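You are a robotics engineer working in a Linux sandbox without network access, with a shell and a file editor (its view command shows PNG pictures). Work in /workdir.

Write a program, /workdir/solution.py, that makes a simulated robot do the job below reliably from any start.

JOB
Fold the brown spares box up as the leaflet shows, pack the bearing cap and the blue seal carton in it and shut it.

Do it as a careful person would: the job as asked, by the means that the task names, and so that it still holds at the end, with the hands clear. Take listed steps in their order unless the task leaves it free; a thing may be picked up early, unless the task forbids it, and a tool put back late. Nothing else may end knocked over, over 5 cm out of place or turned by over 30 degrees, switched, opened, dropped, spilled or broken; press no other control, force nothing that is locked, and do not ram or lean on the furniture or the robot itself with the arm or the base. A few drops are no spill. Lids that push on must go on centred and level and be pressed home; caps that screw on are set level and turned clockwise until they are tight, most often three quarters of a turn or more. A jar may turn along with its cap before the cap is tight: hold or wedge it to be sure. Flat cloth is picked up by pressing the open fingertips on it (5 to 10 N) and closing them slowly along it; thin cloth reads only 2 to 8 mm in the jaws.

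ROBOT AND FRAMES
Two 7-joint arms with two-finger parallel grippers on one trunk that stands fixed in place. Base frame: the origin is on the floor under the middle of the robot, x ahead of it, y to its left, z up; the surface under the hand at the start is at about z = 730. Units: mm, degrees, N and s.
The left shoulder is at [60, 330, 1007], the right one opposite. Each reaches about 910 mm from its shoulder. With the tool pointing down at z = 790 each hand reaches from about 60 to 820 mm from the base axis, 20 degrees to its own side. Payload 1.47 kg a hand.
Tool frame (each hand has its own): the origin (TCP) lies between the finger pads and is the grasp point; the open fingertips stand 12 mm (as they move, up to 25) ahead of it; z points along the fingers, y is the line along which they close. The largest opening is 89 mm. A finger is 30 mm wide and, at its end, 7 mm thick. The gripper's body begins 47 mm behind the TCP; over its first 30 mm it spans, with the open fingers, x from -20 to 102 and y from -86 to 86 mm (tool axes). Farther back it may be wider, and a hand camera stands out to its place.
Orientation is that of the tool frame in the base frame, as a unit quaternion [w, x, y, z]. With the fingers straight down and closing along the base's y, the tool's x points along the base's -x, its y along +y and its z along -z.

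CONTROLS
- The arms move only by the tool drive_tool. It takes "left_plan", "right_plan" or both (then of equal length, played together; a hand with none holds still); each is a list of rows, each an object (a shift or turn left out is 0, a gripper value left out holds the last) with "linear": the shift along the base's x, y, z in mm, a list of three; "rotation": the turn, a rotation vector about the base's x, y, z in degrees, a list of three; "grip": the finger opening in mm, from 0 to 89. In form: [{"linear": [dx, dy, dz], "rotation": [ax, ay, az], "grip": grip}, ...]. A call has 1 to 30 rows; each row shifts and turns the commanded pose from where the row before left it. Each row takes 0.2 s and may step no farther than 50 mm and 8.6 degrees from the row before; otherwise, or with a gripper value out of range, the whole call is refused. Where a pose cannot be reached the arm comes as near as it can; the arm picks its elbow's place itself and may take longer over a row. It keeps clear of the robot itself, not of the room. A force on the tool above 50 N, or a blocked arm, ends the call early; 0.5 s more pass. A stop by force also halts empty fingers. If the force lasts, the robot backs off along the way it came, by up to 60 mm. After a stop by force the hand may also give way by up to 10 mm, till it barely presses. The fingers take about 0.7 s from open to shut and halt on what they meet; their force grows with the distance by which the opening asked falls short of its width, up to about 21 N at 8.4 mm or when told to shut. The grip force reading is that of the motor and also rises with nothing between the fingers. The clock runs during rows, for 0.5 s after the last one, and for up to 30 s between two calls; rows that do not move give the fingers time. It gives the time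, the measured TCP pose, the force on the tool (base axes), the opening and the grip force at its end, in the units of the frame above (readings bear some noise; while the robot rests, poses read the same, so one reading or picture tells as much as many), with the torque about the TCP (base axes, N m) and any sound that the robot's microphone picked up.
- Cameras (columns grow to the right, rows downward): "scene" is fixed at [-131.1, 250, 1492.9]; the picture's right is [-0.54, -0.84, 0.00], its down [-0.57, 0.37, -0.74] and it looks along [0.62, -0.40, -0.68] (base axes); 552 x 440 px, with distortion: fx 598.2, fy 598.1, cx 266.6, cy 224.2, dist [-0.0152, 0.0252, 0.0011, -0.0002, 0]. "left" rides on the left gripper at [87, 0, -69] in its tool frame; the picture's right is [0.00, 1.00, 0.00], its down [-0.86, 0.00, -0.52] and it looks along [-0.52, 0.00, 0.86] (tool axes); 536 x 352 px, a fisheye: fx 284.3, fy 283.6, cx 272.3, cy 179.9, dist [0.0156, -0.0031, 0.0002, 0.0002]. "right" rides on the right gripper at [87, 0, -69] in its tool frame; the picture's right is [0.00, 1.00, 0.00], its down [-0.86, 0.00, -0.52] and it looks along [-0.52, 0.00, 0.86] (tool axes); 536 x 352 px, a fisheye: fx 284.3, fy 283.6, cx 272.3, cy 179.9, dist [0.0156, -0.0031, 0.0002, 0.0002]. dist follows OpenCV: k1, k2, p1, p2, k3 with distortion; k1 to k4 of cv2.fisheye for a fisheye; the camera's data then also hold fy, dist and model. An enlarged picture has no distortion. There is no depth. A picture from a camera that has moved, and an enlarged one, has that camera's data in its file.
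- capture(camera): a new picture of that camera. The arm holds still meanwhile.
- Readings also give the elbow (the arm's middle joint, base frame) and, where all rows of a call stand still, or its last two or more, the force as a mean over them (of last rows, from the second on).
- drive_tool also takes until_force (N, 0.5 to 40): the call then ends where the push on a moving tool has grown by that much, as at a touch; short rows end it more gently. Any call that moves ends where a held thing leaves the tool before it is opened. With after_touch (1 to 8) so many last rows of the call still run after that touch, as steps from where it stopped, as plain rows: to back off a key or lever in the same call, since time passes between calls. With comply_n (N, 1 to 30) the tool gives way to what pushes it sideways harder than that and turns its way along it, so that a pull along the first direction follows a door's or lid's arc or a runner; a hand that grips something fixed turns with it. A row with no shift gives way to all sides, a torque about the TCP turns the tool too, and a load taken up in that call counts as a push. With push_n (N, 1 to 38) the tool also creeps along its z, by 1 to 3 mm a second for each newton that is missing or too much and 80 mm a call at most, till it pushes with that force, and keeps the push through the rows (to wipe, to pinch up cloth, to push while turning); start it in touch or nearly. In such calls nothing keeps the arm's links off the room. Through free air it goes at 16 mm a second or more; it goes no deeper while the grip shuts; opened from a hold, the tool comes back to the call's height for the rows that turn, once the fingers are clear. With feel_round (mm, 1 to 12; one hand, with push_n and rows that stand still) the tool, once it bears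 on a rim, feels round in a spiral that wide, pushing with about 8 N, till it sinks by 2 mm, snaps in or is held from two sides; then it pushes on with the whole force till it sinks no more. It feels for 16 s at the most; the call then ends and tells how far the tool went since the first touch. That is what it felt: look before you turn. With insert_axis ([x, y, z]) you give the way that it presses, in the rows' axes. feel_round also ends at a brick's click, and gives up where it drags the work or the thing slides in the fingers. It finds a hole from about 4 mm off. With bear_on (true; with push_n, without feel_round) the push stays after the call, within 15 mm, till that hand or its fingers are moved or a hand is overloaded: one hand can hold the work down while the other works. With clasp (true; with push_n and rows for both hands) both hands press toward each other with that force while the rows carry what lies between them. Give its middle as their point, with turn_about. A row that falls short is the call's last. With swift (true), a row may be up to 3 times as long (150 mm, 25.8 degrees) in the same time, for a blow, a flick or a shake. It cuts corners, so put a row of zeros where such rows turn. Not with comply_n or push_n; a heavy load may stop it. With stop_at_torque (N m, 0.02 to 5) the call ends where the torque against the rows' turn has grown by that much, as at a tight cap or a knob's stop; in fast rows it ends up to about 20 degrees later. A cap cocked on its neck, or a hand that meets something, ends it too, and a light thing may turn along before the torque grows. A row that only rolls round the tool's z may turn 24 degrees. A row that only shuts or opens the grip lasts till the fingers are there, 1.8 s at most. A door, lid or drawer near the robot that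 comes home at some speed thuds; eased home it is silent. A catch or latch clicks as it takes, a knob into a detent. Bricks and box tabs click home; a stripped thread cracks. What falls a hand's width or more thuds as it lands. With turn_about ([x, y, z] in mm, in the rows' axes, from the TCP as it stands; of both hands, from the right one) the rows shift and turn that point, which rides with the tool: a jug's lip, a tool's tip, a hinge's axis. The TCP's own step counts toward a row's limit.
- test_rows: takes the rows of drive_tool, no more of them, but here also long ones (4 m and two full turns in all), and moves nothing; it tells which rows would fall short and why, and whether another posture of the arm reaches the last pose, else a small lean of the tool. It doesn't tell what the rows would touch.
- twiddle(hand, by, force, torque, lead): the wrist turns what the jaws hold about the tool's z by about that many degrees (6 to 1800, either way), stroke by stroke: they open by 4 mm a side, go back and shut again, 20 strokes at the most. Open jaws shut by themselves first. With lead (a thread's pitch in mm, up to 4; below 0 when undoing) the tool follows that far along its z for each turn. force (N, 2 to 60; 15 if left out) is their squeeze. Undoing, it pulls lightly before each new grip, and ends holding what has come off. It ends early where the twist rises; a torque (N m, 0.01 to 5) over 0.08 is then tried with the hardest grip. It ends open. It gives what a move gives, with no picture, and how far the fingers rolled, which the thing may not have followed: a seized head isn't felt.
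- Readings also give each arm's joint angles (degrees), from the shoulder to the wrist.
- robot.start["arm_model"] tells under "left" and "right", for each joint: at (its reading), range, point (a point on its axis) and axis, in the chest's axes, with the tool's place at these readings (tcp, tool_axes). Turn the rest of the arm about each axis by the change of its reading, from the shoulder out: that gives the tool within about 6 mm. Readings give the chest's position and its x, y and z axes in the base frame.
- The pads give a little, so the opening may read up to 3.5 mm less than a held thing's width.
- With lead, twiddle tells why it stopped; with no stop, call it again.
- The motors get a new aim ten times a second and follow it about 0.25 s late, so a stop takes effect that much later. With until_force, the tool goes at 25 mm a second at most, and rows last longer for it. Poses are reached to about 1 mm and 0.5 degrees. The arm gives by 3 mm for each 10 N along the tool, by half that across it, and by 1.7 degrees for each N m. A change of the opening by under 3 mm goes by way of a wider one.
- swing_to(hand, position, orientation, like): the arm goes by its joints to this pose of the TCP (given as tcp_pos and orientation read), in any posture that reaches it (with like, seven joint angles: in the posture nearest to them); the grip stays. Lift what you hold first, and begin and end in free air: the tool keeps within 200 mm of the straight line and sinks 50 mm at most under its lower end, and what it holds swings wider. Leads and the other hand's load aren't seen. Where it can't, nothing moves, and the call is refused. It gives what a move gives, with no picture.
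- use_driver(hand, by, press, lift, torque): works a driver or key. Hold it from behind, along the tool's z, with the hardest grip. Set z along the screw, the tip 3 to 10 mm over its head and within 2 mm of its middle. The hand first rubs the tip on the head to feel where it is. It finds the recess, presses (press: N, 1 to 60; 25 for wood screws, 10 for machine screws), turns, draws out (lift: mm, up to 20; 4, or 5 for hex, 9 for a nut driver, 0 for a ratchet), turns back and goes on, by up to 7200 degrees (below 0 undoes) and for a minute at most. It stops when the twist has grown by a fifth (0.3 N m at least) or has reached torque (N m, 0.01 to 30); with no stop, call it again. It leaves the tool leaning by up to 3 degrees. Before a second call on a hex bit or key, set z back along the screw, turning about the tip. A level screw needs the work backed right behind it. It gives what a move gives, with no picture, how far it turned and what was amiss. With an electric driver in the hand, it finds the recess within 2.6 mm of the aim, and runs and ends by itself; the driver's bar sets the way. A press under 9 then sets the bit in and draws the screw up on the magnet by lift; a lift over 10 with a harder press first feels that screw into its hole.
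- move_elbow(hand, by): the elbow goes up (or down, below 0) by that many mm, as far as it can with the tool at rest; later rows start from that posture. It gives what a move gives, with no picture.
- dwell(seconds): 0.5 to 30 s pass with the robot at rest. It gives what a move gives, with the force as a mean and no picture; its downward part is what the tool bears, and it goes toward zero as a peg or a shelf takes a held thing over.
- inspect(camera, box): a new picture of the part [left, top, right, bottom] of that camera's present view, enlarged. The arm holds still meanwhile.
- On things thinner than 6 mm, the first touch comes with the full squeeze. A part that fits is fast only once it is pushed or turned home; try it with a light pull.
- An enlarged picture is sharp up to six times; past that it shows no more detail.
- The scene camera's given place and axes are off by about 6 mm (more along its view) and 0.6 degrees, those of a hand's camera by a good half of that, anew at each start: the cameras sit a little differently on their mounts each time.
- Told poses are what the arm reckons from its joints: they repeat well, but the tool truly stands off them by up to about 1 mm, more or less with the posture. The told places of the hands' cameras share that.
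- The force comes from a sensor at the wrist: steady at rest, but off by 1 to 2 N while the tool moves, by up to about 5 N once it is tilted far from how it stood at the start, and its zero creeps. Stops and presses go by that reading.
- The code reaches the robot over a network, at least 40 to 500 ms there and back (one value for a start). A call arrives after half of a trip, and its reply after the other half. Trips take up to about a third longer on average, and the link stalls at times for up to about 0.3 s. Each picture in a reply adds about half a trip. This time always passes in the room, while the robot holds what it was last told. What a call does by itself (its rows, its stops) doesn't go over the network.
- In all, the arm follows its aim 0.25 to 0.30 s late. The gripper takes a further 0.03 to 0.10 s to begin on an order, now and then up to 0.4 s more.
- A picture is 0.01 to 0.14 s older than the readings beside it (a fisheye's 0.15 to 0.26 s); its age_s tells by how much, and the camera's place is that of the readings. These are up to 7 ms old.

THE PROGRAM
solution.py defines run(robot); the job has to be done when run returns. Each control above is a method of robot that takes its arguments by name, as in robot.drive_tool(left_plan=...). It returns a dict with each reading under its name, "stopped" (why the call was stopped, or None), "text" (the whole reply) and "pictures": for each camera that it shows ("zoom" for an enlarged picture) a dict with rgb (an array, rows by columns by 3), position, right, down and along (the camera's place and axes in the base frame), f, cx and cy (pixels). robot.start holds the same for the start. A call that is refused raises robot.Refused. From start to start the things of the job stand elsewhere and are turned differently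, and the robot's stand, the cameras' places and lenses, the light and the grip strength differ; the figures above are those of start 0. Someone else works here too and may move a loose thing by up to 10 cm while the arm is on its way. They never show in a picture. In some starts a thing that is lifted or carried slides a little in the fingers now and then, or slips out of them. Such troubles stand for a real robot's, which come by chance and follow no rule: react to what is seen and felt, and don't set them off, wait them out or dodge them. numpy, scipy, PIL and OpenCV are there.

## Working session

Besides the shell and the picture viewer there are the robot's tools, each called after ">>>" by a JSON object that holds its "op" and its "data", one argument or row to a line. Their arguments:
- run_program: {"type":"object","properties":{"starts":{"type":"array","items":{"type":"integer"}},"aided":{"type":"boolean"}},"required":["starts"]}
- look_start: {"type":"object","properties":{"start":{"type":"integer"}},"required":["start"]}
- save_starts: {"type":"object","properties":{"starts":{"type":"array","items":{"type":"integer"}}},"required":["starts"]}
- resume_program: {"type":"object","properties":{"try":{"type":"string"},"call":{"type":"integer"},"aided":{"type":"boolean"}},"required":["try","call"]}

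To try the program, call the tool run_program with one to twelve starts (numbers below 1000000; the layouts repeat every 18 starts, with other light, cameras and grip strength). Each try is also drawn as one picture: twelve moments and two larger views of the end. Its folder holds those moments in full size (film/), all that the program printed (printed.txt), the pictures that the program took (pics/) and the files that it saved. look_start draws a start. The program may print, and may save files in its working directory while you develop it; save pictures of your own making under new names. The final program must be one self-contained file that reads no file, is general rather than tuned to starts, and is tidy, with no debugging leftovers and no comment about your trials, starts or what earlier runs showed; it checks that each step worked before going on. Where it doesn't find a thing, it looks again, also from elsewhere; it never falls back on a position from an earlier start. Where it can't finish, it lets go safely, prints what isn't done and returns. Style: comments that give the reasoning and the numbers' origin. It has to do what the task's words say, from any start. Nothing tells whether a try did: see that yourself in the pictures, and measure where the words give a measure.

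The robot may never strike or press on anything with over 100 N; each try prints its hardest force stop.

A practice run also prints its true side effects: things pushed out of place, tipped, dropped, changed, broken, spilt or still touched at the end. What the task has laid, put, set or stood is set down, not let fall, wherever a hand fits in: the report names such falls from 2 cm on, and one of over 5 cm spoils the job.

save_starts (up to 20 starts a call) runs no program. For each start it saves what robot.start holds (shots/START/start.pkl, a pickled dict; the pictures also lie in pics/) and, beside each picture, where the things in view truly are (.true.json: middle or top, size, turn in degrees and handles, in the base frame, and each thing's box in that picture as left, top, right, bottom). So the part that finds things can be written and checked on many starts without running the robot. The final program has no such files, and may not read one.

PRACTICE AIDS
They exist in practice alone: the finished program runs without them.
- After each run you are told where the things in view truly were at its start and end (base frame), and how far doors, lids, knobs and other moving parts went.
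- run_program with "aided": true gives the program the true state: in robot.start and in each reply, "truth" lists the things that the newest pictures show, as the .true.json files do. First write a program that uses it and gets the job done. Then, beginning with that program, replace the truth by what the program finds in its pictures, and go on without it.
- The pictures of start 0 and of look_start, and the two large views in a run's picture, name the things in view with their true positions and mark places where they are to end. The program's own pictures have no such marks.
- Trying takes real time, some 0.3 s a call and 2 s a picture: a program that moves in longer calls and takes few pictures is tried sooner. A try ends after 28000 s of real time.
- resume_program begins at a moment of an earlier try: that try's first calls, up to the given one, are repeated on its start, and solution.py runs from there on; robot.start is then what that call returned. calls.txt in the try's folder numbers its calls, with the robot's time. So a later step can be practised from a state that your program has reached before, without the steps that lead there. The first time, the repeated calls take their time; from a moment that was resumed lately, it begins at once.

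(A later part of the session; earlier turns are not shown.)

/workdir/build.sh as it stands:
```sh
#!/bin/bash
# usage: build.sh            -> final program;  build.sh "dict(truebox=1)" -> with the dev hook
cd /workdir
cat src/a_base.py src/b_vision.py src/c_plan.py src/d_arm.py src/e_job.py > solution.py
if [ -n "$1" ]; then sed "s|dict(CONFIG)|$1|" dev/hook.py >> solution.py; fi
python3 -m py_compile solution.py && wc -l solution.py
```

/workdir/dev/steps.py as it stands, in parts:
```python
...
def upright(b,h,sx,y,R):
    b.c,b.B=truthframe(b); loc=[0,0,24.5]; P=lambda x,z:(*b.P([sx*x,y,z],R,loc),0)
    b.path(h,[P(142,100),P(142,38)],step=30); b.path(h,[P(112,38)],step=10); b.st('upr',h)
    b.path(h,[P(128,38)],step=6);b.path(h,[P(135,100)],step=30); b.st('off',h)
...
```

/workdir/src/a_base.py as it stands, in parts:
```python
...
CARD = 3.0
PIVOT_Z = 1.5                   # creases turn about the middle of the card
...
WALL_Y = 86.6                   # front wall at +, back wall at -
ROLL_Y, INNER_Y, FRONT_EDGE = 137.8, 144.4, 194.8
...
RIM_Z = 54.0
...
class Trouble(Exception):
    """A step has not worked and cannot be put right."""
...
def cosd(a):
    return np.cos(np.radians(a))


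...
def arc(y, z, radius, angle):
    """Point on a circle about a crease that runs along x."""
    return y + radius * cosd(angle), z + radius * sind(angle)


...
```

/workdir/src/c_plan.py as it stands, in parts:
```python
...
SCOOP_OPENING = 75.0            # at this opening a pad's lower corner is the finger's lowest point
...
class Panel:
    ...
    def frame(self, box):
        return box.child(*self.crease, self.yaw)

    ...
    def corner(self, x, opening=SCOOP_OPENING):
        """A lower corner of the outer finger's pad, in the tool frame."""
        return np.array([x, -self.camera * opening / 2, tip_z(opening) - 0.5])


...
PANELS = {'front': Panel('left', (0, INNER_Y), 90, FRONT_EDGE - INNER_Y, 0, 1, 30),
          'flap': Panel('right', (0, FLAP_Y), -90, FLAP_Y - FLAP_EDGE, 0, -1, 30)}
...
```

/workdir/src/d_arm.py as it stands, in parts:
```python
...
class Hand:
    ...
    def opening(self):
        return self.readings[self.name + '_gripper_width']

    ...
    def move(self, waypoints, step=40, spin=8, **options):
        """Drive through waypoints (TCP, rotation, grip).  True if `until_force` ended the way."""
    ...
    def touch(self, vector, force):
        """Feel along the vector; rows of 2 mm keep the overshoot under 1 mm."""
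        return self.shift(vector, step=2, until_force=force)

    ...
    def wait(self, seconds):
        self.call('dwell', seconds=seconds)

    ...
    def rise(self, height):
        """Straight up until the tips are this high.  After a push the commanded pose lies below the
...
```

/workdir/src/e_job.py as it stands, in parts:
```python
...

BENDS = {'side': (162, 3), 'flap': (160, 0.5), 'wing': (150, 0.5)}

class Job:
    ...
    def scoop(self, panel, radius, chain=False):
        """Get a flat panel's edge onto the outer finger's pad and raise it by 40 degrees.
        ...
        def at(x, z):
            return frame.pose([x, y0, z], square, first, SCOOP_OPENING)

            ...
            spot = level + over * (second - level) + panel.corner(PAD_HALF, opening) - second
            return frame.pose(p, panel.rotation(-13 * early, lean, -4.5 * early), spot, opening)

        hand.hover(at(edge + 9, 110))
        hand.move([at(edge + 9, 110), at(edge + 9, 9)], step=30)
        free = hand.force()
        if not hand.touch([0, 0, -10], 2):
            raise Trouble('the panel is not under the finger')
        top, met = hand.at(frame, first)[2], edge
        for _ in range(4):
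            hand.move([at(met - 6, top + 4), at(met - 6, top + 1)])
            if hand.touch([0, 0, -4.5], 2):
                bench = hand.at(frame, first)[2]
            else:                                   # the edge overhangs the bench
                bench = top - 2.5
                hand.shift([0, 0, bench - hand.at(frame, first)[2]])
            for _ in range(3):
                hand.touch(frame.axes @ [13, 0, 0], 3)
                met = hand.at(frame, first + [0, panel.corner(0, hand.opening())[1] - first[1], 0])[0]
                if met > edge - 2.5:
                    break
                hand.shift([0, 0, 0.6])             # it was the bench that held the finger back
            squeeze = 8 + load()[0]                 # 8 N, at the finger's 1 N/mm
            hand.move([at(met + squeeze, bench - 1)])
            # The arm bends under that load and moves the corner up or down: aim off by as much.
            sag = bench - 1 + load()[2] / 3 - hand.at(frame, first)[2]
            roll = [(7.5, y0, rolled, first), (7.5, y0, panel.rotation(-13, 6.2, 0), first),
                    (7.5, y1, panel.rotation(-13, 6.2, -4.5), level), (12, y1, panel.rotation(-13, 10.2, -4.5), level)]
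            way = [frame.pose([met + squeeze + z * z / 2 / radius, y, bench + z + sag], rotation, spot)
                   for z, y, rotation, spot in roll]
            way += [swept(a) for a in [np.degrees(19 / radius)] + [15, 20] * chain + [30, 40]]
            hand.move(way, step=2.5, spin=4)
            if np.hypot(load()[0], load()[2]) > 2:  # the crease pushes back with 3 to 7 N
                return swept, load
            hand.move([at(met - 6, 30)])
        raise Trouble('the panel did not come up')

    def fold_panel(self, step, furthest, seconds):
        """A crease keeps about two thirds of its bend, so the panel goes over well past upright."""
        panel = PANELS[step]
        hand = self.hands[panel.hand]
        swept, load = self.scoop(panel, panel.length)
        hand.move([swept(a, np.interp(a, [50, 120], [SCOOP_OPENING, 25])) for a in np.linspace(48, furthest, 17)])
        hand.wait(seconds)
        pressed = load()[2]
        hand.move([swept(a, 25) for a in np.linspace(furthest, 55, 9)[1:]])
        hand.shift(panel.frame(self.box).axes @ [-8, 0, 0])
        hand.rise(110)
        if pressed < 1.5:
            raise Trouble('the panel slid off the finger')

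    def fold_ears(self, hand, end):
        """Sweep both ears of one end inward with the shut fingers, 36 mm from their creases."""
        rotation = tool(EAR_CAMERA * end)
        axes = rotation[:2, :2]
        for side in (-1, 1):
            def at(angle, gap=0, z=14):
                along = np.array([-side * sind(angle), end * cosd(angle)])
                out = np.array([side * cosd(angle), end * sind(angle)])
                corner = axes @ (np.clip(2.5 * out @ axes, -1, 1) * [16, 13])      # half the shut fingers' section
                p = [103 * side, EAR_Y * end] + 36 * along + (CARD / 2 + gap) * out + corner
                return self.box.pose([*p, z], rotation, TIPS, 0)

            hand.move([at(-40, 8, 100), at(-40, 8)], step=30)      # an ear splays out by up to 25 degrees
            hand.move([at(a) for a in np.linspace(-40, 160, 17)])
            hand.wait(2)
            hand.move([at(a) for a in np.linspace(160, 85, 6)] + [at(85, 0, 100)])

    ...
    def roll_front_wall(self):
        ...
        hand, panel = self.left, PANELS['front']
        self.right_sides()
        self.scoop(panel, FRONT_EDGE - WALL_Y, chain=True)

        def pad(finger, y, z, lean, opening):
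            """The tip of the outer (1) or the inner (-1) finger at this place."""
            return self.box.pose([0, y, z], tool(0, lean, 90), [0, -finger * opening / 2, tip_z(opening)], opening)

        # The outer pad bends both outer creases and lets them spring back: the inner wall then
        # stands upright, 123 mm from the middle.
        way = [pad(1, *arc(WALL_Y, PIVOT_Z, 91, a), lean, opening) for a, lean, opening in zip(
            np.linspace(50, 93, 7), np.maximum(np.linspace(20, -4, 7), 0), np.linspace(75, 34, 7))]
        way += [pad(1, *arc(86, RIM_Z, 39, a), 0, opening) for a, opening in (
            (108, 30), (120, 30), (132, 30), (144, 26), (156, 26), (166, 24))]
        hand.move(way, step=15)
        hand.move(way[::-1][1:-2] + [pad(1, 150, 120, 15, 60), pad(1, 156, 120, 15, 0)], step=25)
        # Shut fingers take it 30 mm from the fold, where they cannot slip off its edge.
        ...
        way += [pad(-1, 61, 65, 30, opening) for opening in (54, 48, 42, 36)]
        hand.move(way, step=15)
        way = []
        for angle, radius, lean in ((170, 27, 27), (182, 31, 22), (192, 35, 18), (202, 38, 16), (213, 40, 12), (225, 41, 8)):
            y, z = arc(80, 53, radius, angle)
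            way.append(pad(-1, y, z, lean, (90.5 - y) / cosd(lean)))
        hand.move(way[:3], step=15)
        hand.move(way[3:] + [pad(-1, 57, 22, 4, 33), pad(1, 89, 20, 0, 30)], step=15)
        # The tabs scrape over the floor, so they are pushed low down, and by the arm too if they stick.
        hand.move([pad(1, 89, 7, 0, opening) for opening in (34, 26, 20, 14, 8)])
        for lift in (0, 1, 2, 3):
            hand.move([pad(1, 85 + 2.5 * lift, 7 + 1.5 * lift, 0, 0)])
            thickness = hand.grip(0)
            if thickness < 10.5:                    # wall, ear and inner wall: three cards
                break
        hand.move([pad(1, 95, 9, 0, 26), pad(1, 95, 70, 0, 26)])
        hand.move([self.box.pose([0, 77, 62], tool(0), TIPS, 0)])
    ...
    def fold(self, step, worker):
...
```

```bash
cd /workdir
python3 - <<'E'
p='/workdir/src/e_job.py'; s=open(p).read()
old=s[s.index("        top, met = hand.at(frame, first)[2], edge"):s.index("            # The arm bends under that load")]
new='''        top = hand.at(frame, first)[2]
        for _ in range(5):
            hand.move([at(edge - 6, top + 4), at(edge - 6, top + 1)])
            # Where the edge overhangs the bench there is nothing to touch.
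            bench = hand.at(frame, first)[2] if hand.touch([0, 0, -4.5], 2) else top - 2.5
            if bench > top - 1.3:                   # still on the card
                edge -= 4
                continue
            # Half a millimetre higher the corner rides over the edge, so it slides pressed on the bench.
            hand.move([at(edge - 6, bench - 1), at(edge + 7, bench - 1)], step=3)
            aim = edge + 7 + (8 + load()[0]) / 1.2          # for 8 N, at the finger's 1.2 N/mm
            hand.move([at(aim, bench - 1)])
            met = hand.at(frame, first + [0, panel.corner(0, hand.opening())[1] - first[1], 0])[0] - 1
            squeeze = aim - met
'''
s=s.replace(old,new).replace("hand.move([at(met - 6, 30)])","hand.move([at(edge - 6, 30)])")
old=s[s.index("    def fold_panel"):s.index("    def fold_ears")]
new='''    def fold_panel(self, step, furthest, seconds):
        """A crease keeps only about 0.6 of its bend, so the panel goes over well past upright."""
        panel = PANELS[step]
        hand, aim = self.hands[panel.hand], furthest + 4
        swept, load = self.scoop(panel, panel.length)
        hand.move([swept(a, np.interp(a, [50, 120], [SCOOP_OPENING, 25])) for a in np.linspace(48, aim, 17)])
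        for _ in range(4):                          # the arm gives under the load: make that up
            hand.wait(seconds)
            x, _, z = hand.at(panel.frame(self.box), panel.corner(0, hand.opening()))
            short = furthest - np.degrees(np.arctan2(z - PIVOT_Z - CARD / 2, -x))
            if short < 2:
                break
            aim += short
            hand.move([swept(aim, 25)])
        pressed = np.hypot(load()[0], load()[2])
        # The jaws open on the way back, or the inner finger would pull the panel out again.
        hand.move([swept(a, np.interp(a, [70, 120], [42, 25])) for a in np.linspace(aim, 62, 10)[1:]])
        hand.rise(110)
        if pressed < 1.5:
            raise Trouble('the panel slid off the finger')

'''
s=s.replace(old,new)
s=s.replace("BENDS = {'side': (162, 3), 'flap': (160, 0.5), 'wing': (150, 0.5)}","BENDS = {'side': (155, 2), 'flap': (146, 0.5), 'wing': (157, 0.5)}")
old=s[s.index("        # The outer pad bends both outer creases"):s.index("        # The tabs scrape over the floor")]
new='''        def inner(wall, bend, distance):
            """The inner wall's outer face, this far from the fold, at these angles of wall and fold."""
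            y, z = arc(*arc(WALL_Y, PIVOT_Z, ROLL_Y - WALL_Y, wall), distance, wall + bend)
            return arc(y, z, CARD / 2, wall + bend - 90)

        # The outer pad bends both outer creases and lets them spring back: the inner wall then
        # stands about upright, 130 mm from the middle.
        way = [pad(1, *arc(WALL_Y, PIVOT_Z, 91, a), lean, opening) for a, lean, opening in zip(
            np.linspace(50, 93, 7), np.maximum(np.linspace(20, -4, 7), 0), np.linspace(75, 34, 7))]
        way += [pad(1, *arc(92, RIM_Z, 40, a), 0, 30) for a in (114, 126, 138, 150, 162)]
        hand.move(way[:7], step=15)
        hand.move(way[7:], step=15)
        hand.move(way[::-1][1:-2] + [pad(1, 152, 120, 20, 60), pad(1, 158, 120, 20, 0)], step=25)
        # Shut fingers lay it over the ears.  Then they rub outward along it, which draws the wall
        # upright and brings them to a known place on it.
        way = [pad(-1, 158, 74, 20, 0)]
        for wall, bend, lean in ((50, 35, 18), (60, 44, 14), (68, 54, 10), (75, 66, 6), (80, 78, 3), (83, 90, 0), (85, 102, 0)):
            y, z = inner(wall, bend, 36)
            way.append(pad(-1, y + 6, z, lean, 0))
        hand.move(way[:4], step=15)
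        hand.move(way[4:6], step=15)
        hand.move(way[6:], step=15)
        hand.move([pad(-1, 44, 46, 0, 0)], step=8)
        hand.move([pad(-1, 43, 62, 0, 0)], step=8)
        # The inner finger stays on it while the outer one opens over the rim and backs the wall.
        way = [pad(-1, 43, 62, 0, opening) for opening in range(6, 67, 6)]
        way += [pad(-1, 43, 61, 24, opening) for opening in (66, 59, 52)]
        hand.move(way, step=15)
        way = []
        for angle, lean in ((180, 22), (192, 18), (202, 16), (213, 12), (225, 8)):
            y, z = arc(80, 53, 38, angle)
            way.append(pad(-1, y, z, lean, (90.5 - y) / cosd(lean)))
        hand.move(way[:3], step=15)
        hand.move(way[3:] + [pad(-1, 58, 23, 4, 32), pad(1, 89, 20, 0, 30)], step=15)
'''
s=s.replace(old,new)
open(p,'w').write(s)
E
./build.sh "dict(truebox=1,trueitems=1,nopack=1)"
```

```text
1387 solution.py
```

>>> {"op": "run_program", "data": {
  "starts": [16,13,6,2],
  "aided": true
}}

```text
start 16: the program ran to its end; ended at 543 s after 261 calls; force stops 0; side effects: spares box lid is still touched; picture: runs/048_start16/film.png
truly, at the start (base frame, mm): brown spares box middle [520.0, -34.0, 731.0], turned 175.0 degrees; bearing cap middle [403.0, 305.0, 742.0], turned -150.0 degrees; brown spares box inside top [519.0, -36.0, 733.0], turned 175.0 degrees; blue seal carton middle [596.0, 217.0, 741.0], turned 127.0 degrees; brown spares box right back ear middle [384.0, -135.0, 731.0], turned to 0.0 degrees (shut 90.0, open 0.0); brown spares box back wall middle [510.0, -146.0, 731.0], turned to -0.0 degrees (shut 90.0, open 0.0); brown spares box right side middle [393.0, -23.0, 731.0], turned to 0.0 degrees (shut 90.0, open 0.0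); brown spares box right lid wing middle [384.0, -246.0, 731.0], turned to 0.0 degrees (shut 90.0, open 0.0); brown spares box lid middle [501.0, -253.0, 731.0], turned to 0.0 degrees (shut 90.0, open 0.0); brown spares box left back ear middle [637.0, -157.0, 731.0], turned to 0.0 degrees (shut 90.0, open 0.0); brown spares box right front ear middle [403.0, 89.0, 731.0], turned to -0.0 degrees (shut 90.0, open 0.0); brown spares box front wall middle [529.0, 78.0, 731.0], turned to -0.0 degrees (shut 90.0, open 0.0); brown spares box left side middle [646.0, -45.0, 731.0], turned to 0.0 degrees (shut 90.0, open 0.0); brown spares box left lid wing middle [617.0, -266.0, 731.0], turned to 0.0 degrees (shut 90.0, open 0.0); brown spares box wall top middle [532.0, 106.0, 731.0], turned to -0.0 degrees (shut 90.0, open 0.0); brown spares box lid flap middle [492.0, -355.0, 731.0], turned to 0.0 degrees (shut 90.0, open 0.0)
truly, at the end (base frame, mm): brown spares box middle [499.0, -25.0, 731.0], turned 179.0 degrees; bearing cap middle [403.0, 305.0, 742.0], turned -150.0 degrees; blue seal carton middle [596.0, 217.0, 741.0], turned 127.0 degrees; brown spares box lid middle [499.0, -57.0, 844.0], turned to 40.2 degrees (shut 90.0, open 0.0); brown spares box lid flap middle [500.0, 14.0, 896.0], turned to 78.2 degrees (shut 90.0, open 0.0); brown spares box wall top middle [502.0, 59.0, 783.0], turned to 81.1 degrees (shut 90.0, open 0.0); brown spares box right lid wing middle [401.0, -38.0, 834.0], turned to 85.8 degrees (shut 90.0, open 0.0); brown spares box left lid wing middle [599.0, -43.0, 834.0], turned to 82.4 degrees (shut 90.0, open 0.0); brown spares box inner wall middle [501.0, 55.0, 758.0], turned to 98.0 degrees (shut 90.0, open 0.0); brown spares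 box front wall middle [502.0, 62.0, 757.0], turned to 89.5 degrees (shut 90.0, open 0.0); brown spares box back wall middle [497.0, -111.0, 757.0], turned to 90.5 degrees (shut 90.0, open 0.0); brown spares box right back ear middle [424.0, -106.0, 757.0], turned to 90.1 degrees (shut 90.0, open 0.0); brown spares box left back ear middle [570.0, -109.0, 757.0], turned to 90.8 degrees (shut 90.0, open 0.0); brown spares box right side middle [398.0, -22.0, 757.0], turned to 89.8 degrees (shut 90.0, open 0.0); brown spares box left side middle [601.0, -27.0, 757.0], turned to 89.7 degrees (shut 90.0, open 0.0); leaflet middle [810.0, -203.0, 863.0], turned -93.0 degrees
truly, parts that move: brown spares box right back ear turns from 90 (shut) to 0 (open) degrees: 0 at the start, -55.8 to 152.7 on the way, 90.1 at the end; brown spares box back wall turns from 90 (shut) to 0 (open) degrees: -0 at the start, -0.2 to 90.5 on the way, 90.5 at the end; brown spares box right side turns from 90 (shut) to 0 (open) degrees: 0 at the start, 0 to 154 on the way, 89.8 at the end; brown spares box right lid wing turns from 90 (shut) to 0 (open) degrees: 0 at the start, 0 to 157.8 on the way, 85.8 at the end; brown spares box lid turns from 90 (shut) to 0 (open) degrees: 0 at the start, -0.6 to 40.2 on the way, 40.2 at the end; brown spares box left back ear turns from 90 (shut) to 0 (open) degrees: 0 at the start, -65.8 to 157.9 on the way, 90.8 at the end; brown spares box right front ear turns from 90 (shut) to 0 (open) degrees: -0 at the start, -55.8 to 152 on the way, 89.6 at the end; brown spares box front wall turns from 90 (shut) to 0 (open) degrees: -0 at the start, -0 to 90.5 on the way, 89.5 at the end
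Trying again: the panel slid off the finger
Not finished: jam.  Folded: [('side', -1), ('side', 1), ('ears', -1), ('ears', 1), 'front', 'flap', ('wing', 1), ('wing', -1), 'back']; packed: []; the lid is not shut.

start 13: the program ran to its end; ended at 462 s after 246 calls; force stops 0; side effects: spares box lid is still touched; picture: runs/048_start13/film.png
truly, at the start (base frame, mm): brown spares box middle [508.0, -164.0, 731.0], turned -171.0 degrees; bearing cap middle [677.0, 141.0, 742.0], turned -42.0 degrees; brown spares box inside top [509.0, -165.0, 733.0], turned -171.0 degrees; blue seal carton middle [515.0, 129.0, 741.0], turned 132.0 degrees; brown spares box lid middle [541.0, -380.0, 731.0], turned to 0.0 degrees (shut 90.0, open 0.0); brown spares box back wall middle [525.0, -275.0, 731.0], turned to -0.0 degrees (shut 90.0, open 0.0); brown spares box left lid wing middle [657.0, -366.0, 731.0], turned to 0.0 degrees (shut 90.0, open 0.0); brown spares box right lid wing middle [426.0, -401.0, 731.0], turned to 0.0 degrees (shut 90.0, open 0.0); brown spares box left back ear middle [651.0, -255.0, 731.0], turned to 0.0 degrees (shut 90.0, open 0.0); brown spares box lid flap middle [557.0, -482.0, 731.0], turned to 0.0 degrees (shut 90.0, open 0.0); brown spares box right back ear middle [400.0, -293.0, 731.0], turned to 0.0 degrees (shut 90.0, open 0.0); brown spares box left side middle [634.0, -144.0, 731.0], turned to 0.0 degrees (shut 90.0, open 0.0); brown spares box right side middle [383.0, -183.0, 731.0], turned to 0.0 degrees (shut 90.0, open 0.0); brown spares box inner wall middle [483.0, 4.0, 731.0], turned to -0.0 degrees (shut 90.0, open 0.0); brown spares box wall top middle [487.0, -24.0, 731.0], turned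 to -0.0 degrees (shut 90.0, open 0.0); brown spares box front wall middle [491.0, -52.0, 731.0], turned to -0.0 degrees (shut 90.0, open 0.0)
truly, at the end (base frame, mm): brown spares box middle [493.0, -109.0, 731.0], turned -171.0 degrees; bearing cap middle [677.0, 141.0, 742.0], turned -42.0 degrees; brown spares box inside top [494.0, -110.0, 733.0], turned -171.0 degrees; blue seal carton middle [515.0, 129.0, 741.0], turned 132.0 degrees; brown spares box lid middle [500.0, -147.0, 849.0], turned to 34.4 degrees (shut 90.0, open 0.0); brown spares box lid flap middle [489.0, -82.0, 908.0], turned to 79.1 degrees (shut 90.0, open 0.0); brown spares box wall top middle [480.0, -26.0, 783.0], turned to 81.0 degrees (shut 90.0, open 0.0); brown spares box right lid wing middle [399.0, -146.0, 841.0], turned to 83.3 degrees (shut 90.0, open 0.0); brown spares box left lid wing middle [596.0, -114.0, 841.0], turned to 79.8 degrees (shut 90.0, open 0.0); brown spares box inner wall middle [481.0, -30.0, 758.0], turned to 98.1 degrees (shut 90.0, open 0.0); brown spares box front wall middle [480.0, -23.0, 757.0], turned to 89.5 degrees (shut 90.0, open 0.0); brown spares box back wall middle [507.0, -194.0, 757.0], turned to 90.5 degrees (shut 90.0, open 0.0); brown spares box left back ear middle [579.0, -179.0, 758.0], turned to 90.0 degrees (shut 90.0, open 0.0); brown spares box right back ear middle [434.0, -202.0, 758.0], turned to 90.0 degrees (shut 90.0, open 0.0); brown spares box left side middle [594.0, -92.0, 757.0], turned to 88.8 degrees (shut 90.0, open 0.0); brown spares box right side middle [393.0, -125.0, 757.0], turned to 88.8 degrees (shut 90.0, open 0.0)
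truly, parts that move: brown spares box lid turns from 90 (shut) to 0 (open) degrees: 0 at the start, -0.2 to 40.5 on the way, 34.4 at the end; brown spares box back wall turns from 90 (shut) to 0 (open) degrees: -0 at the start, -0.2 to 90.6 on the way, 90.5 at the end; brown spares box left lid wing turns from 90 (shut) to 0 (open) degrees: 0 at the start, 0 to 156.2 on the way, 79.8 at the end; brown spares box right lid wing turns from 90 (shut) to 0 (open) degrees: 0 at the start, 0 to 156.1 on the way, 83.3 at the end; brown spares box left back ear turns from 90 (shut) to 0 (open) degrees: 0 at the start, -68.5 to 159.9 on the way, 90 at the end; brown spares box lid flap turns from 90 (shut) to 0 (open) degrees: 0 at the start, 0 to 146.3 on the way, 79.1 at the end; brown spares box right back ear turns from 90 (shut) to 0 (open) degrees: 0 at the start, -46.8 to 150.3 on the way, 90 at the end; brown spares box left side turns from 90 (shut) to 0 (open) degrees: 0 at the start, 0 to 158 on the way, 88.8 at the end
Not finished: jam.  Folded: [('side', 1), ('side', -1), ('ears', -1), ('ears', 1), 'front', 'flap', ('wing', 1), ('wing', -1), 'back']; packed: []; the lid is not shut.

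start 6: the program ran to its end; ended at 210 s after 115 calls; force stops 2, the hardest at 54 N; side effects: none; picture: runs/048_start6/film.png
truly, at the start (base frame, mm): brown spares box middle [417.0, -201.0, 731.0], turned 154.0 degrees; bearing cap middle [450.0, 87.0, 742.0], turned 171.0 degrees; brown spares box inside top [417.0, -202.0, 733.0], turned 154.0 degrees; blue seal carton middle [295.0, 138.0, 741.0], turned -139.0 degrees; brown spares box back wall middle [369.0, -302.0, 731.0], turned to -0.0 degrees (shut 90.0, open 0.0); brown spares box left back ear middle [483.0, -356.0, 731.0], turned to 0.0 degrees (shut 90.0, open 0.0); brown spares box left side middle [532.0, -256.0, 731.0], turned to 0.0 degrees (shut 90.0, open 0.0); brown spares box lid middle [322.0, -398.0, 731.0], turned to 0.0 degrees (shut 90.0, open 0.0); brown spares box left lid wing middle [426.0, -452.0, 731.0], turned to 0.0 degrees (shut 90.0, open 0.0); brown spares box front wall middle [466.0, -99.0, 731.0], turned to -0.0 degrees (shut 90.0, open 0.0); brown spares box right back ear middle [255.0, -246.0, 731.0], turned to 0.0 degrees (shut 90.0, open 0.0); brown spares box right side middle [303.0, -145.0, 731.0], turned to 0.0 degrees (shut 90.0, open 0.0); brown spares box left front ear middle [581.0, -154.0, 731.0], turned to -0.0 degrees (shut 90.0, open 0.0); brown spares box wall top middle [479.0, -73.0, 731.0], turned to -0.0 degrees (shut 90.0, open 0.0); leaflet middle [706.0, -405.0, 863.0], turned -104.0 degrees; brown spares box right lid wing middle [216.0, -351.0, 731.0], turned to 0.0 degrees (shut 90.0, open 0.0)
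truly, at the end (base frame, mm): brown spares box middle [496.0, -170.0, 731.0], turned 158.0 degrees; bearing cap middle [450.0, 87.0, 742.0], turned 171.0 degrees; brown spares box inside top [495.0, -171.0, 733.0], turned 158.0 degrees; blue seal carton middle [295.0, 138.0, 741.0], turned -139.0 degrees; brown spares box right side middle [378.0, -122.0, 732.0], turned to 0.2 degrees (shut 90.0, open 0.0); brown spares box front wall middle [538.0, -66.0, 732.0], turned to 0.1 degrees (shut 90.0, open 0.0); brown spares box right back ear middle [336.0, -225.0, 732.0], turned to 0.1 degrees (shut 90.0, open 0.0); brown spares box left side middle [591.0, -208.0, 757.0], turned to 88.1 degrees (shut 90.0, open 0.0); brown spares box wall top middle [549.0, -39.0, 732.0], turned to -0.0 degrees (shut 90.0, open 0.0); brown spares box left front ear middle [644.0, -112.0, 757.0], turned to -26.9 degrees (shut 90.0, open 0.0); brown spares box inner wall middle [560.0, -12.0, 732.0], turned to -0.0 degrees (shut 90.0, open 0.0); brown spares box back wall middle [454.0, -274.0, 731.0], turned to 0.0 degrees (shut 90.0, open 0.0); brown spares box right front ear middle [421.0, -17.0, 732.0], turned to 0.2 degrees (shut 90.0, open 0.0); brown spares box left back ear middle [562.0, -314.0, 757.0], turned to -26.9 degrees (shut 90.0, open 0.0); brown spares box right lid wing middle [304.0, -332.0, 732.0], turned to 0.1 degrees (shut 90.0, open 0.0); brown spares box lid middle [413.0, -373.0, 731.0], turned to -0.0 degrees (shut 90.0, open 0.0)
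truly, parts that move: brown spares box back wall turns from 90 (shut) to 0 (open) degrees: -0 at the start, -0 to 0.1 on the way, 0 at the end; brown spares box left back ear turns from 90 (shut) to 0 (open) degrees: 0 at the start, -59.1 to 0 on the way, -26.9 at the end; brown spares box left side turns from 90 (shut) to 0 (open) degrees: 0 at the start, 0 to 155.2 on the way, 88.1 at the end; brown spares box lid turns from 90 (shut) to 0 (open) degrees: 0 at the start, -0.1 to 0 on the way, -0 at the end; brown spares box left lid wing turns from 90 (shut) to 0 (open) degrees: 0 at the start, 0 to 0.1 on the way, 0.1 at the end; brown spares box front wall turns from 90 (shut) to 0 (open) degrees: -0 at the start, -0 to 0.1 on the way, 0.1 at the end; brown spares box right back ear turns from 90 (shut) to 0 (open) degrees: 0 at the start, 0 to 0.1 on the way, 0.1 at the end; brown spares box right side turns from 90 (shut) to 0 (open) degrees: 0 at the start, 0 to 0.2 on the way, 0.2 at the end
Trying again: the right arm was stopped in row 1 (right hand): the arm was blocked (hand on the other arm); the commanded pose is now the measured one
Trying again: the right arm was stopped in row 5 (left hand): the force on the tool passed its limit at 52 N (the readings are from after the stop) (hand on the other arm); the commanded pose is now the measured one
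Not finished: the right arm was stopped in row 5 (left hand): the force on the tool passed its limit at 54 N (the readings are from after the stop) (hand on the other arm); the commanded pose is now the measured one.  Folded: [('side', 1)]; packed: []; the lid is not shut.

start 2: the program ran to its end; ended at 656 s after 363 calls; force stops 0; side effects: none; picture: runs/048_start2/film.png
truly, at the start (base frame, mm): brown spares box middle [635.0, -262.0, 731.0], turned -174.0 degrees; bearing cap middle [608.0, -2.0, 742.0], turned 86.0 degrees; brown spares box inside top [635.0, -264.0, 733.0], turned -174.0 degrees; blue seal carton middle [569.0, 83.0, 741.0], turned -101.0 degrees; brown spares box right side middle [509.0, -275.0, 731.0], turned to 0.0 degrees (shut 90.0, open 0.0); brown spares box right back ear middle [520.0, -386.0, 731.0], turned to 0.0 degrees (shut 90.0, open 0.0); brown spares box right front ear middle [498.0, -163.0, 731.0], turned to -0.0 degrees (shut 90.0, open 0.0); brown spares box right lid wing middle [540.0, -495.0, 731.0], turned to 0.0 degrees (shut 90.0, open 0.0); brown spares box back wall middle [646.0, -374.0, 731.0], turned to -0.0 degrees (shut 90.0, open 0.0); brown spares box front wall middle [624.0, -151.0, 731.0], turned to -0.0 degrees (shut 90.0, open 0.0); gauge caddy middle [590.0, 345.0, 748.0], turned -90.0 degrees; brown spares box wall top middle [622.0, -122.0, 731.0], turned to -0.0 degrees (shut 90.0, open 0.0); brown spares box lid middle [656.0, -481.0, 731.0], turned to 0.0 degrees (shut 90.0, open 0.0); brown spares box inner wall middle [619.0, -94.0, 731.0], turned to -0.0 degrees (shut 90.0, open 0.0)
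truly, at the end (base frame, mm): brown spares box middle [507.0, -163.0, 731.0], turned -160.0 degrees; bearing cap middle [608.0, -2.0, 742.0], turned 86.0 degrees; brown spares box inside top [507.0, -164.0, 733.0], turned -160.0 degrees; blue seal carton middle [569.0, 83.0, 741.0], turned -101.0 degrees; brown spares box right back ear middle [466.0, -268.0, 758.0], turned to 84.6 degrees (shut 90.0, open 0.0); brown spares box right lid wing middle [471.0, -411.0, 733.0], turned to 3.9 degrees (shut 90.0, open 0.0); brown spares box back wall middle [544.0, -268.0, 731.0], turned to -0.0 degrees (shut 90.0, open 0.0); brown spares box lid middle [580.0, -369.0, 731.0], turned to 0.0 degrees (shut 90.0, open 0.0); brown spares box left back ear middle [604.0, -217.0, 757.0], turned to 89.0 degrees (shut 90.0, open 0.0); brown spares box left lid wing middle [675.0, -339.0, 751.0], turned to 82.8 degrees (shut 90.0, open 0.0); brown spares box lid flap middle [609.0, -450.0, 752.0], turned to 77.7 degrees (shut 90.0, open 0.0); brown spares box right side middle [411.0, -197.0, 757.0], turned to 88.7 degrees (shut 90.0, open 0.0); brown spares box left side middle [603.0, -129.0, 757.0], turned to 89.8 degrees (shut 90.0, open 0.0); brown spares box wall top middle [479.0, -84.0, 783.0], turned to 80.6 degrees (shut 90.0, open 0.0); brown spares box inner wall middle [480.0, -87.0, 759.0], turned to 98.4 degrees (shut 90.0, open 0.0); brown spares box front wall middle [478.0, -81.0, 757.0], turned to 89.5 degrees (shut 90.0, open 0.0)
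truly, parts that move: brown spares box right side turns from 90 (shut) to 0 (open) degrees: 0 at the start, 0 to 150.8 on the way, 88.7 at the end; brown spares box right back ear turns from 90 (shut) to 0 (open) degrees: 0 at the start, -43.5 to 152 on the way, 84.6 at the end; brown spares box right front ear turns from 90 (shut) to 0 (open) degrees: -0 at the start, -43.6 to 149.4 on the way, 89.6 at the end; brown spares box right lid wing turns from 90 (shut) to 0 (open) degrees: 0 at the start, 0 to 13.4 on the way, 3.9 at the end; brown spares box back wall turns from 90 (shut) to 0 (open) degrees: -0 at the start, -0.2 to 0.3 on the way, -0 at the end; brown spares box front wall turns from 90 (shut) to 0 (open) degrees: -0 at the start, -0 to 91.3 on the way, 89.5 at the end; brown spares box wall top turns from 90 (shut) to 0 (open) degrees: -0 at the start, -0 to 92.9 on the way, 80.6 at the end; brown spares box lid turns from 90 (shut) to 0 (open) degrees: 0 at the start, -0.2 to 6.2 on the way, 0 at the end
Trying again: the panel slid off the finger
Trying again: the panel did not come up
Not finished: the panel did not come up.  Folded: [('side', -1), ('side', 1), ('ears', -1), ('ears', 1), 'front', 'flap', ('wing', 1)]; packed: []; the lid is not shut.
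```

```bash
cd /workdir && ls && wc -l src/*.py dev/*.py
```

```text
__pycache__
build.sh
dev
pics
runs
shots
solution.py
src
start0
tmp
   109 src/a_base.py
   282 src/b_vision.py
   223 src/c_plan.py
   133 src/d_arm.py
   524 src/e_job.py
    18 dev/geo0.py
    24 dev/grip.py
   116 dev/hook.py
    10 dev/lay.py
   229 dev/lib.py
    16 dev/maps.py
    28 dev/ortho.py
     3 dev/prof.py
   157 dev/steps.py
   157 dev/steps_v1.py
     8 dev/t1.py
    21 dev/t2.py
    26 dev/t3.py
  2084 total
```

```bash
cd /workdir && cat src/a_base.py src/d_arm.py
```

```text
"""Fold a die-cut mailer box, pack a bearing cap and a seal carton in it and shut it."""
import re

import cv2
import numpy as np
from scipy import ndimage
from scipy.optimize import least_squares
from scipy.spatial.transform import Rotation

# ---------------------------------------------------------------------------------------------
# Dimensions (mm).  Box frame: origin on the bench under the middle of the base panel, +y toward
# the front wall (the robot's left), +x toward the far side.  The blank's figures are measured
# from rectified top views of it, the gripper's from pictures of the fingers.
# ---------------------------------------------------------------------------------------------
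BENCH_Z = 730.0
CARD = 3.0
PIVOT_Z = 1.5                   # creases turn about the middle of the card
SIDE_X, SIDE_EDGE = 101.5, 153.0
EAR_Y, EAR_END = 83.2, 142.0
WALL_Y = 86.6                   # front wall at +, back wall at -
ROLL_Y, INNER_Y, FRONT_EDGE = 137.8, 144.4, 194.8
LID_Y, FLAP_Y, FLAP_EDGE = -137.5, -300.6, -345.0
WING_X, WING_EDGE = 97.0, 141.5
RIM_Z = 54.0

SHOULDER = {'left': np.array([60., 330., 1007.]), 'right': np.array([60., -330., 1007.])}
CAMERA_AT = np.array([87., 0., -69.])       # in the tool frame
CAMERA_TILT = 31.2                          # between the camera's axis and the tool's
PAD_HALF = 15.0                             # half the width of a finger
WRIST_BACK, WRIST_OFFSET = 247.0, 76.0      # TCP to the wrist's level, and that level to its centre
UPPER_ARM, FOREARM = 297.7, 351.2           # between joint centres, from the arm model


def tip_z(opening):
    """How far the fingertips stand ahead of the TCP at this opening."""
    return float(np.interp(opening, [0, 15, 30, 45, 60, 75, 89], [25, 25.4, 25, 23.7, 21.3, 17.5, 12]))


class Trouble(Exception):
    """A step has not worked and cannot be put right."""


# ---------------------------------------------------------------------------------------------
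# Geometry
# ---------------------------------------------------------------------------------------------
def cosd(a):
    return np.cos(np.radians(a))


def sind(a):
    return np.sin(np.radians(a))


def wrap(a):
    return (a + 180) % 360 - 180


def turn(vector):
    """Rotation matrix of a rotation vector in degrees."""
    return Rotation.from_rotvec(np.radians(vector)).as_matrix()


def turn_vector(matrix):
    return np.degrees(Rotation.from_matrix(matrix).as_rotvec())


def about_z(angle):
    return turn([0, 0, angle])


def tool(camera, lean=0, toward=0):
    """Fingers down, the camera on the side of azimuth `camera`, the wrist leaning `toward`."""
    return turn([-lean * sind(toward), lean * cosd(toward), 0]) @ about_z(camera) @ np.diag([1., -1., -1.])


def arc(y, z, radius, angle):
    """Point on a circle about a crease that runs along x."""
    return y + radius * cosd(angle), z + radius * sind(angle)


class Frame:
    """A frame that lies on the bench."""

    def __init__(self, x, y, yaw):
        self.x, self.y, self.yaw = float(x), float(y), float(yaw)
        self.origin = np.array([x, y, BENCH_Z], float)
        self.axes = about_z(yaw)

    def __iter__(self):
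        return iter((self.x, self.y, self.yaw))

    def point(self, p):
        return self.origin + np.asarray(p, float) @ self.axes.T

    def local(self, p):
        return (np.asarray(p, float) - self.origin) @ self.axes

    def child(self, x, y, yaw=0):
        return Frame(*self.point([x, y, 0])[:2], self.yaw + yaw)

    def pose(self, p, rotation, spot, grip=None):
        """Waypoint that puts `spot` (tool frame) at p, with p and rotation given in this frame."""
        r = self.axes @ rotation
        return self.point(p) - r @ np.asarray(spot, float), r, grip


WORLD = Frame(0, 0, 0)


# ---------------------------------------------------------------------------------------------
# Moving
# ---------------------------------------------------------------------------------------------
class Slipped(Trouble):
    """The carried item has left the fingers."""


class Hand:
    """One arm.  Rows are steps from the commanded pose, so that pose is kept here as `aim`."""

    def __init__(self, robot, name, readings):
        self.robot, self.name = robot, name
        self.readings = readings                    # the newest reply; both hands share it
        self.sign = 1 if name == 'left' else -1
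        self.mount = np.zeros(6)
        self.aim = self.pose()
        self.carrying = self.bearing = False

    def call(self, control, **arguments):
        reply = getattr(self.robot, control)(**arguments)
        self.readings.update(reply)
        return reply

    def pose(self):
        w, x, y, z = self.readings[self.name + '_orientation']
        return np.array(self.readings[self.name + '_tcp_pos'], float), Rotation.from_quat([x, y, z, w]).as_matrix()

    def force(self):
        return np.array(self.readings[self.name + '_force'], float)

    def opening(self):
        return self.readings[self.name + '_gripper_width']

    def at(self, frame, spot=TIPS):
        """Where a spot of the tool is, in that frame."""
        tcp, rotation = self.pose()
        return frame.local(tcp + rotation @ spot)

    def move(self, waypoints, step=40, spin=8, **options):
        """Drive through waypoints (TCP, rotation, grip).  True if `until_force` ended the way."""
        goals, rows, (p, r) = [], [], self.aim
        for tcp, rotation, grip in waypoints:
            shift, twist = tcp - p, turn_vector(rotation @ r.T)
            n = max(1, int(np.ceil(max(np.linalg.norm(shift) / step, np.linalg.norm(twist) / spin))))
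            row = {'linear': (shift / n).tolist(), 'rotation': (twist / n).tolist()}
            rows += [row if grip is None else {**row, 'grip': float(grip)}] * n
            goals += [(p + shift * k / n, turn(twist * k / n) @ r, grip) for k in range(1, n + 1)]
            p, r = tcp, rotation
        for first in range(0, len(rows), 30):
            why = self.call('drive_tool', **{self.name + '_plan': rows[first:first + 30]}, **options)['stopped']
            if why:
                self.aim = self.pose()
                if 'as was asked' in why:
                    return True
                if 'left the tool' not in why:
                    raise Trouble(f'the {self.name} arm was {why}')
                if self.carrying:
                    raise Slipped('an item slipped out of the fingers')
                # Card that slides off between the pads also counts as a loss: go on from that row.
                row = re.search(r'row (\d+)', why)
                return self.move(goals[first + (int(row[1]) - 1 if row else 0):], step, spin, **options)
        self.aim = p, r
        return False

    def shift(self, vector, grip=None, **options):
        return self.move([(self.aim[0] + vector, self.aim[1], grip)], **options)

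    def touch(self, vector, force):
        """Feel along the vector; rows of 2 mm keep the overshoot under 1 mm."""
        return self.shift(vector, step=2, until_force=force)

    def grip(self, opening):
        self.shift(np.zeros(3), opening)
        return self.opening()

    def wait(self, seconds):
        self.call('dwell', seconds=seconds)

    def swing(self, tcp, rotation):
        """Go by the joints into the elbow-up posture, the arm in the upright plane through the wrist."""
        d = tcp - WRIST_BACK * rotation[:, 2] - SHOULDER[self.name]
        like = [-self.sign * np.degrees(np.arctan2(d[1], d[0])), 15, 0, 100, 0, 60,
                self.sign * wrist_roll(self.name, tcp, rotation)]
        x, y, z, w = Rotation.from_matrix(rotation).as_quat().tolist()
        self.call('swing_to', hand=self.name, position=tcp.tolist(), orientation=[w, x, y, z],
                  like=[float(q) for q in like])
        self.aim = self.pose()

    def hover(self, waypoint):
        """Go to a pose in free air, or as near to it as the arm reaches with ease."""
        tcp, rotation, grip = waypoint
        roll = wrist_roll(self.name, tcp, rotation)
        rotation = about_z(np.clip(roll, -145, 145) - roll) @ rotation
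        away = (tcp - SHOULDER[self.name]) * [1, 1, 0]
        places = [tcp + d * away / np.linalg.norm(away) for d in sorted(range(-300, 301, 10), key=abs)]
        tcp = next((p for p in places if reach_margin(self.name, p, rotation) > 5), tcp)
        # Turning in two halves keeps the last joint away from its stop, which lies behind the wrist.
        here, facing = self.aim
        swing = wrist_roll(self.name, tcp, rotation) - wrist_roll(self.name, here, facing)
        half = [((here + tcp) / 2, about_z(swing / 2) @ facing, grip)] if abs(swing) > 120 else []
        self.move(half + [(tcp, rotation, grip)])

    def bear_down(self, force):
        """Touch down and go on pressing.  The arm flexes sideways under the load and would shove
        the card, so that push is driven out at the tips' stiffness of 1.5 N/mm."""
        free, slide = self.force(), np.zeros(3)
        if not self.touch([0, 0, -14], 3):
            raise Trouble('there is nothing under the holding hand')
        self.bearing = True
        for _ in range(4):
            rows = [{'linear': slide.tolist()}] + [{'linear': [0, 0, 0]}] * 5
            self.call('drive_tool', **{self.name + '_plan': rows}, push_n=force, insert_axis=[0, 0, -1], bear_on=True)
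            load = self.force() - free
            if abs(load[2] - force) < 3 and np.hypot(*load[:2]) < 2:
                break
            slide = load * [1, 1, 0] / 1.5

    def rise(self, height):
        """Straight up until the tips are this high.  After a push the commanded pose lies below the
        measured one, so it is taken anew once the hand is free."""
        if self.bearing:
            self.aim, self.bearing = self.pose(), False
            self.shift([0, 0, 22], step=7)
            self.aim = self.pose()
        missing = height - self.at(WORLD)[2]
        if missing > 2:
            self.shift([0, 0, missing])

    def look(self):
        self.wait(0.5)                              # a fisheye picture is up to 0.26 s old
        return View(self.call('capture', camera=self.name)['pictures'][self.name], self.mount)
```

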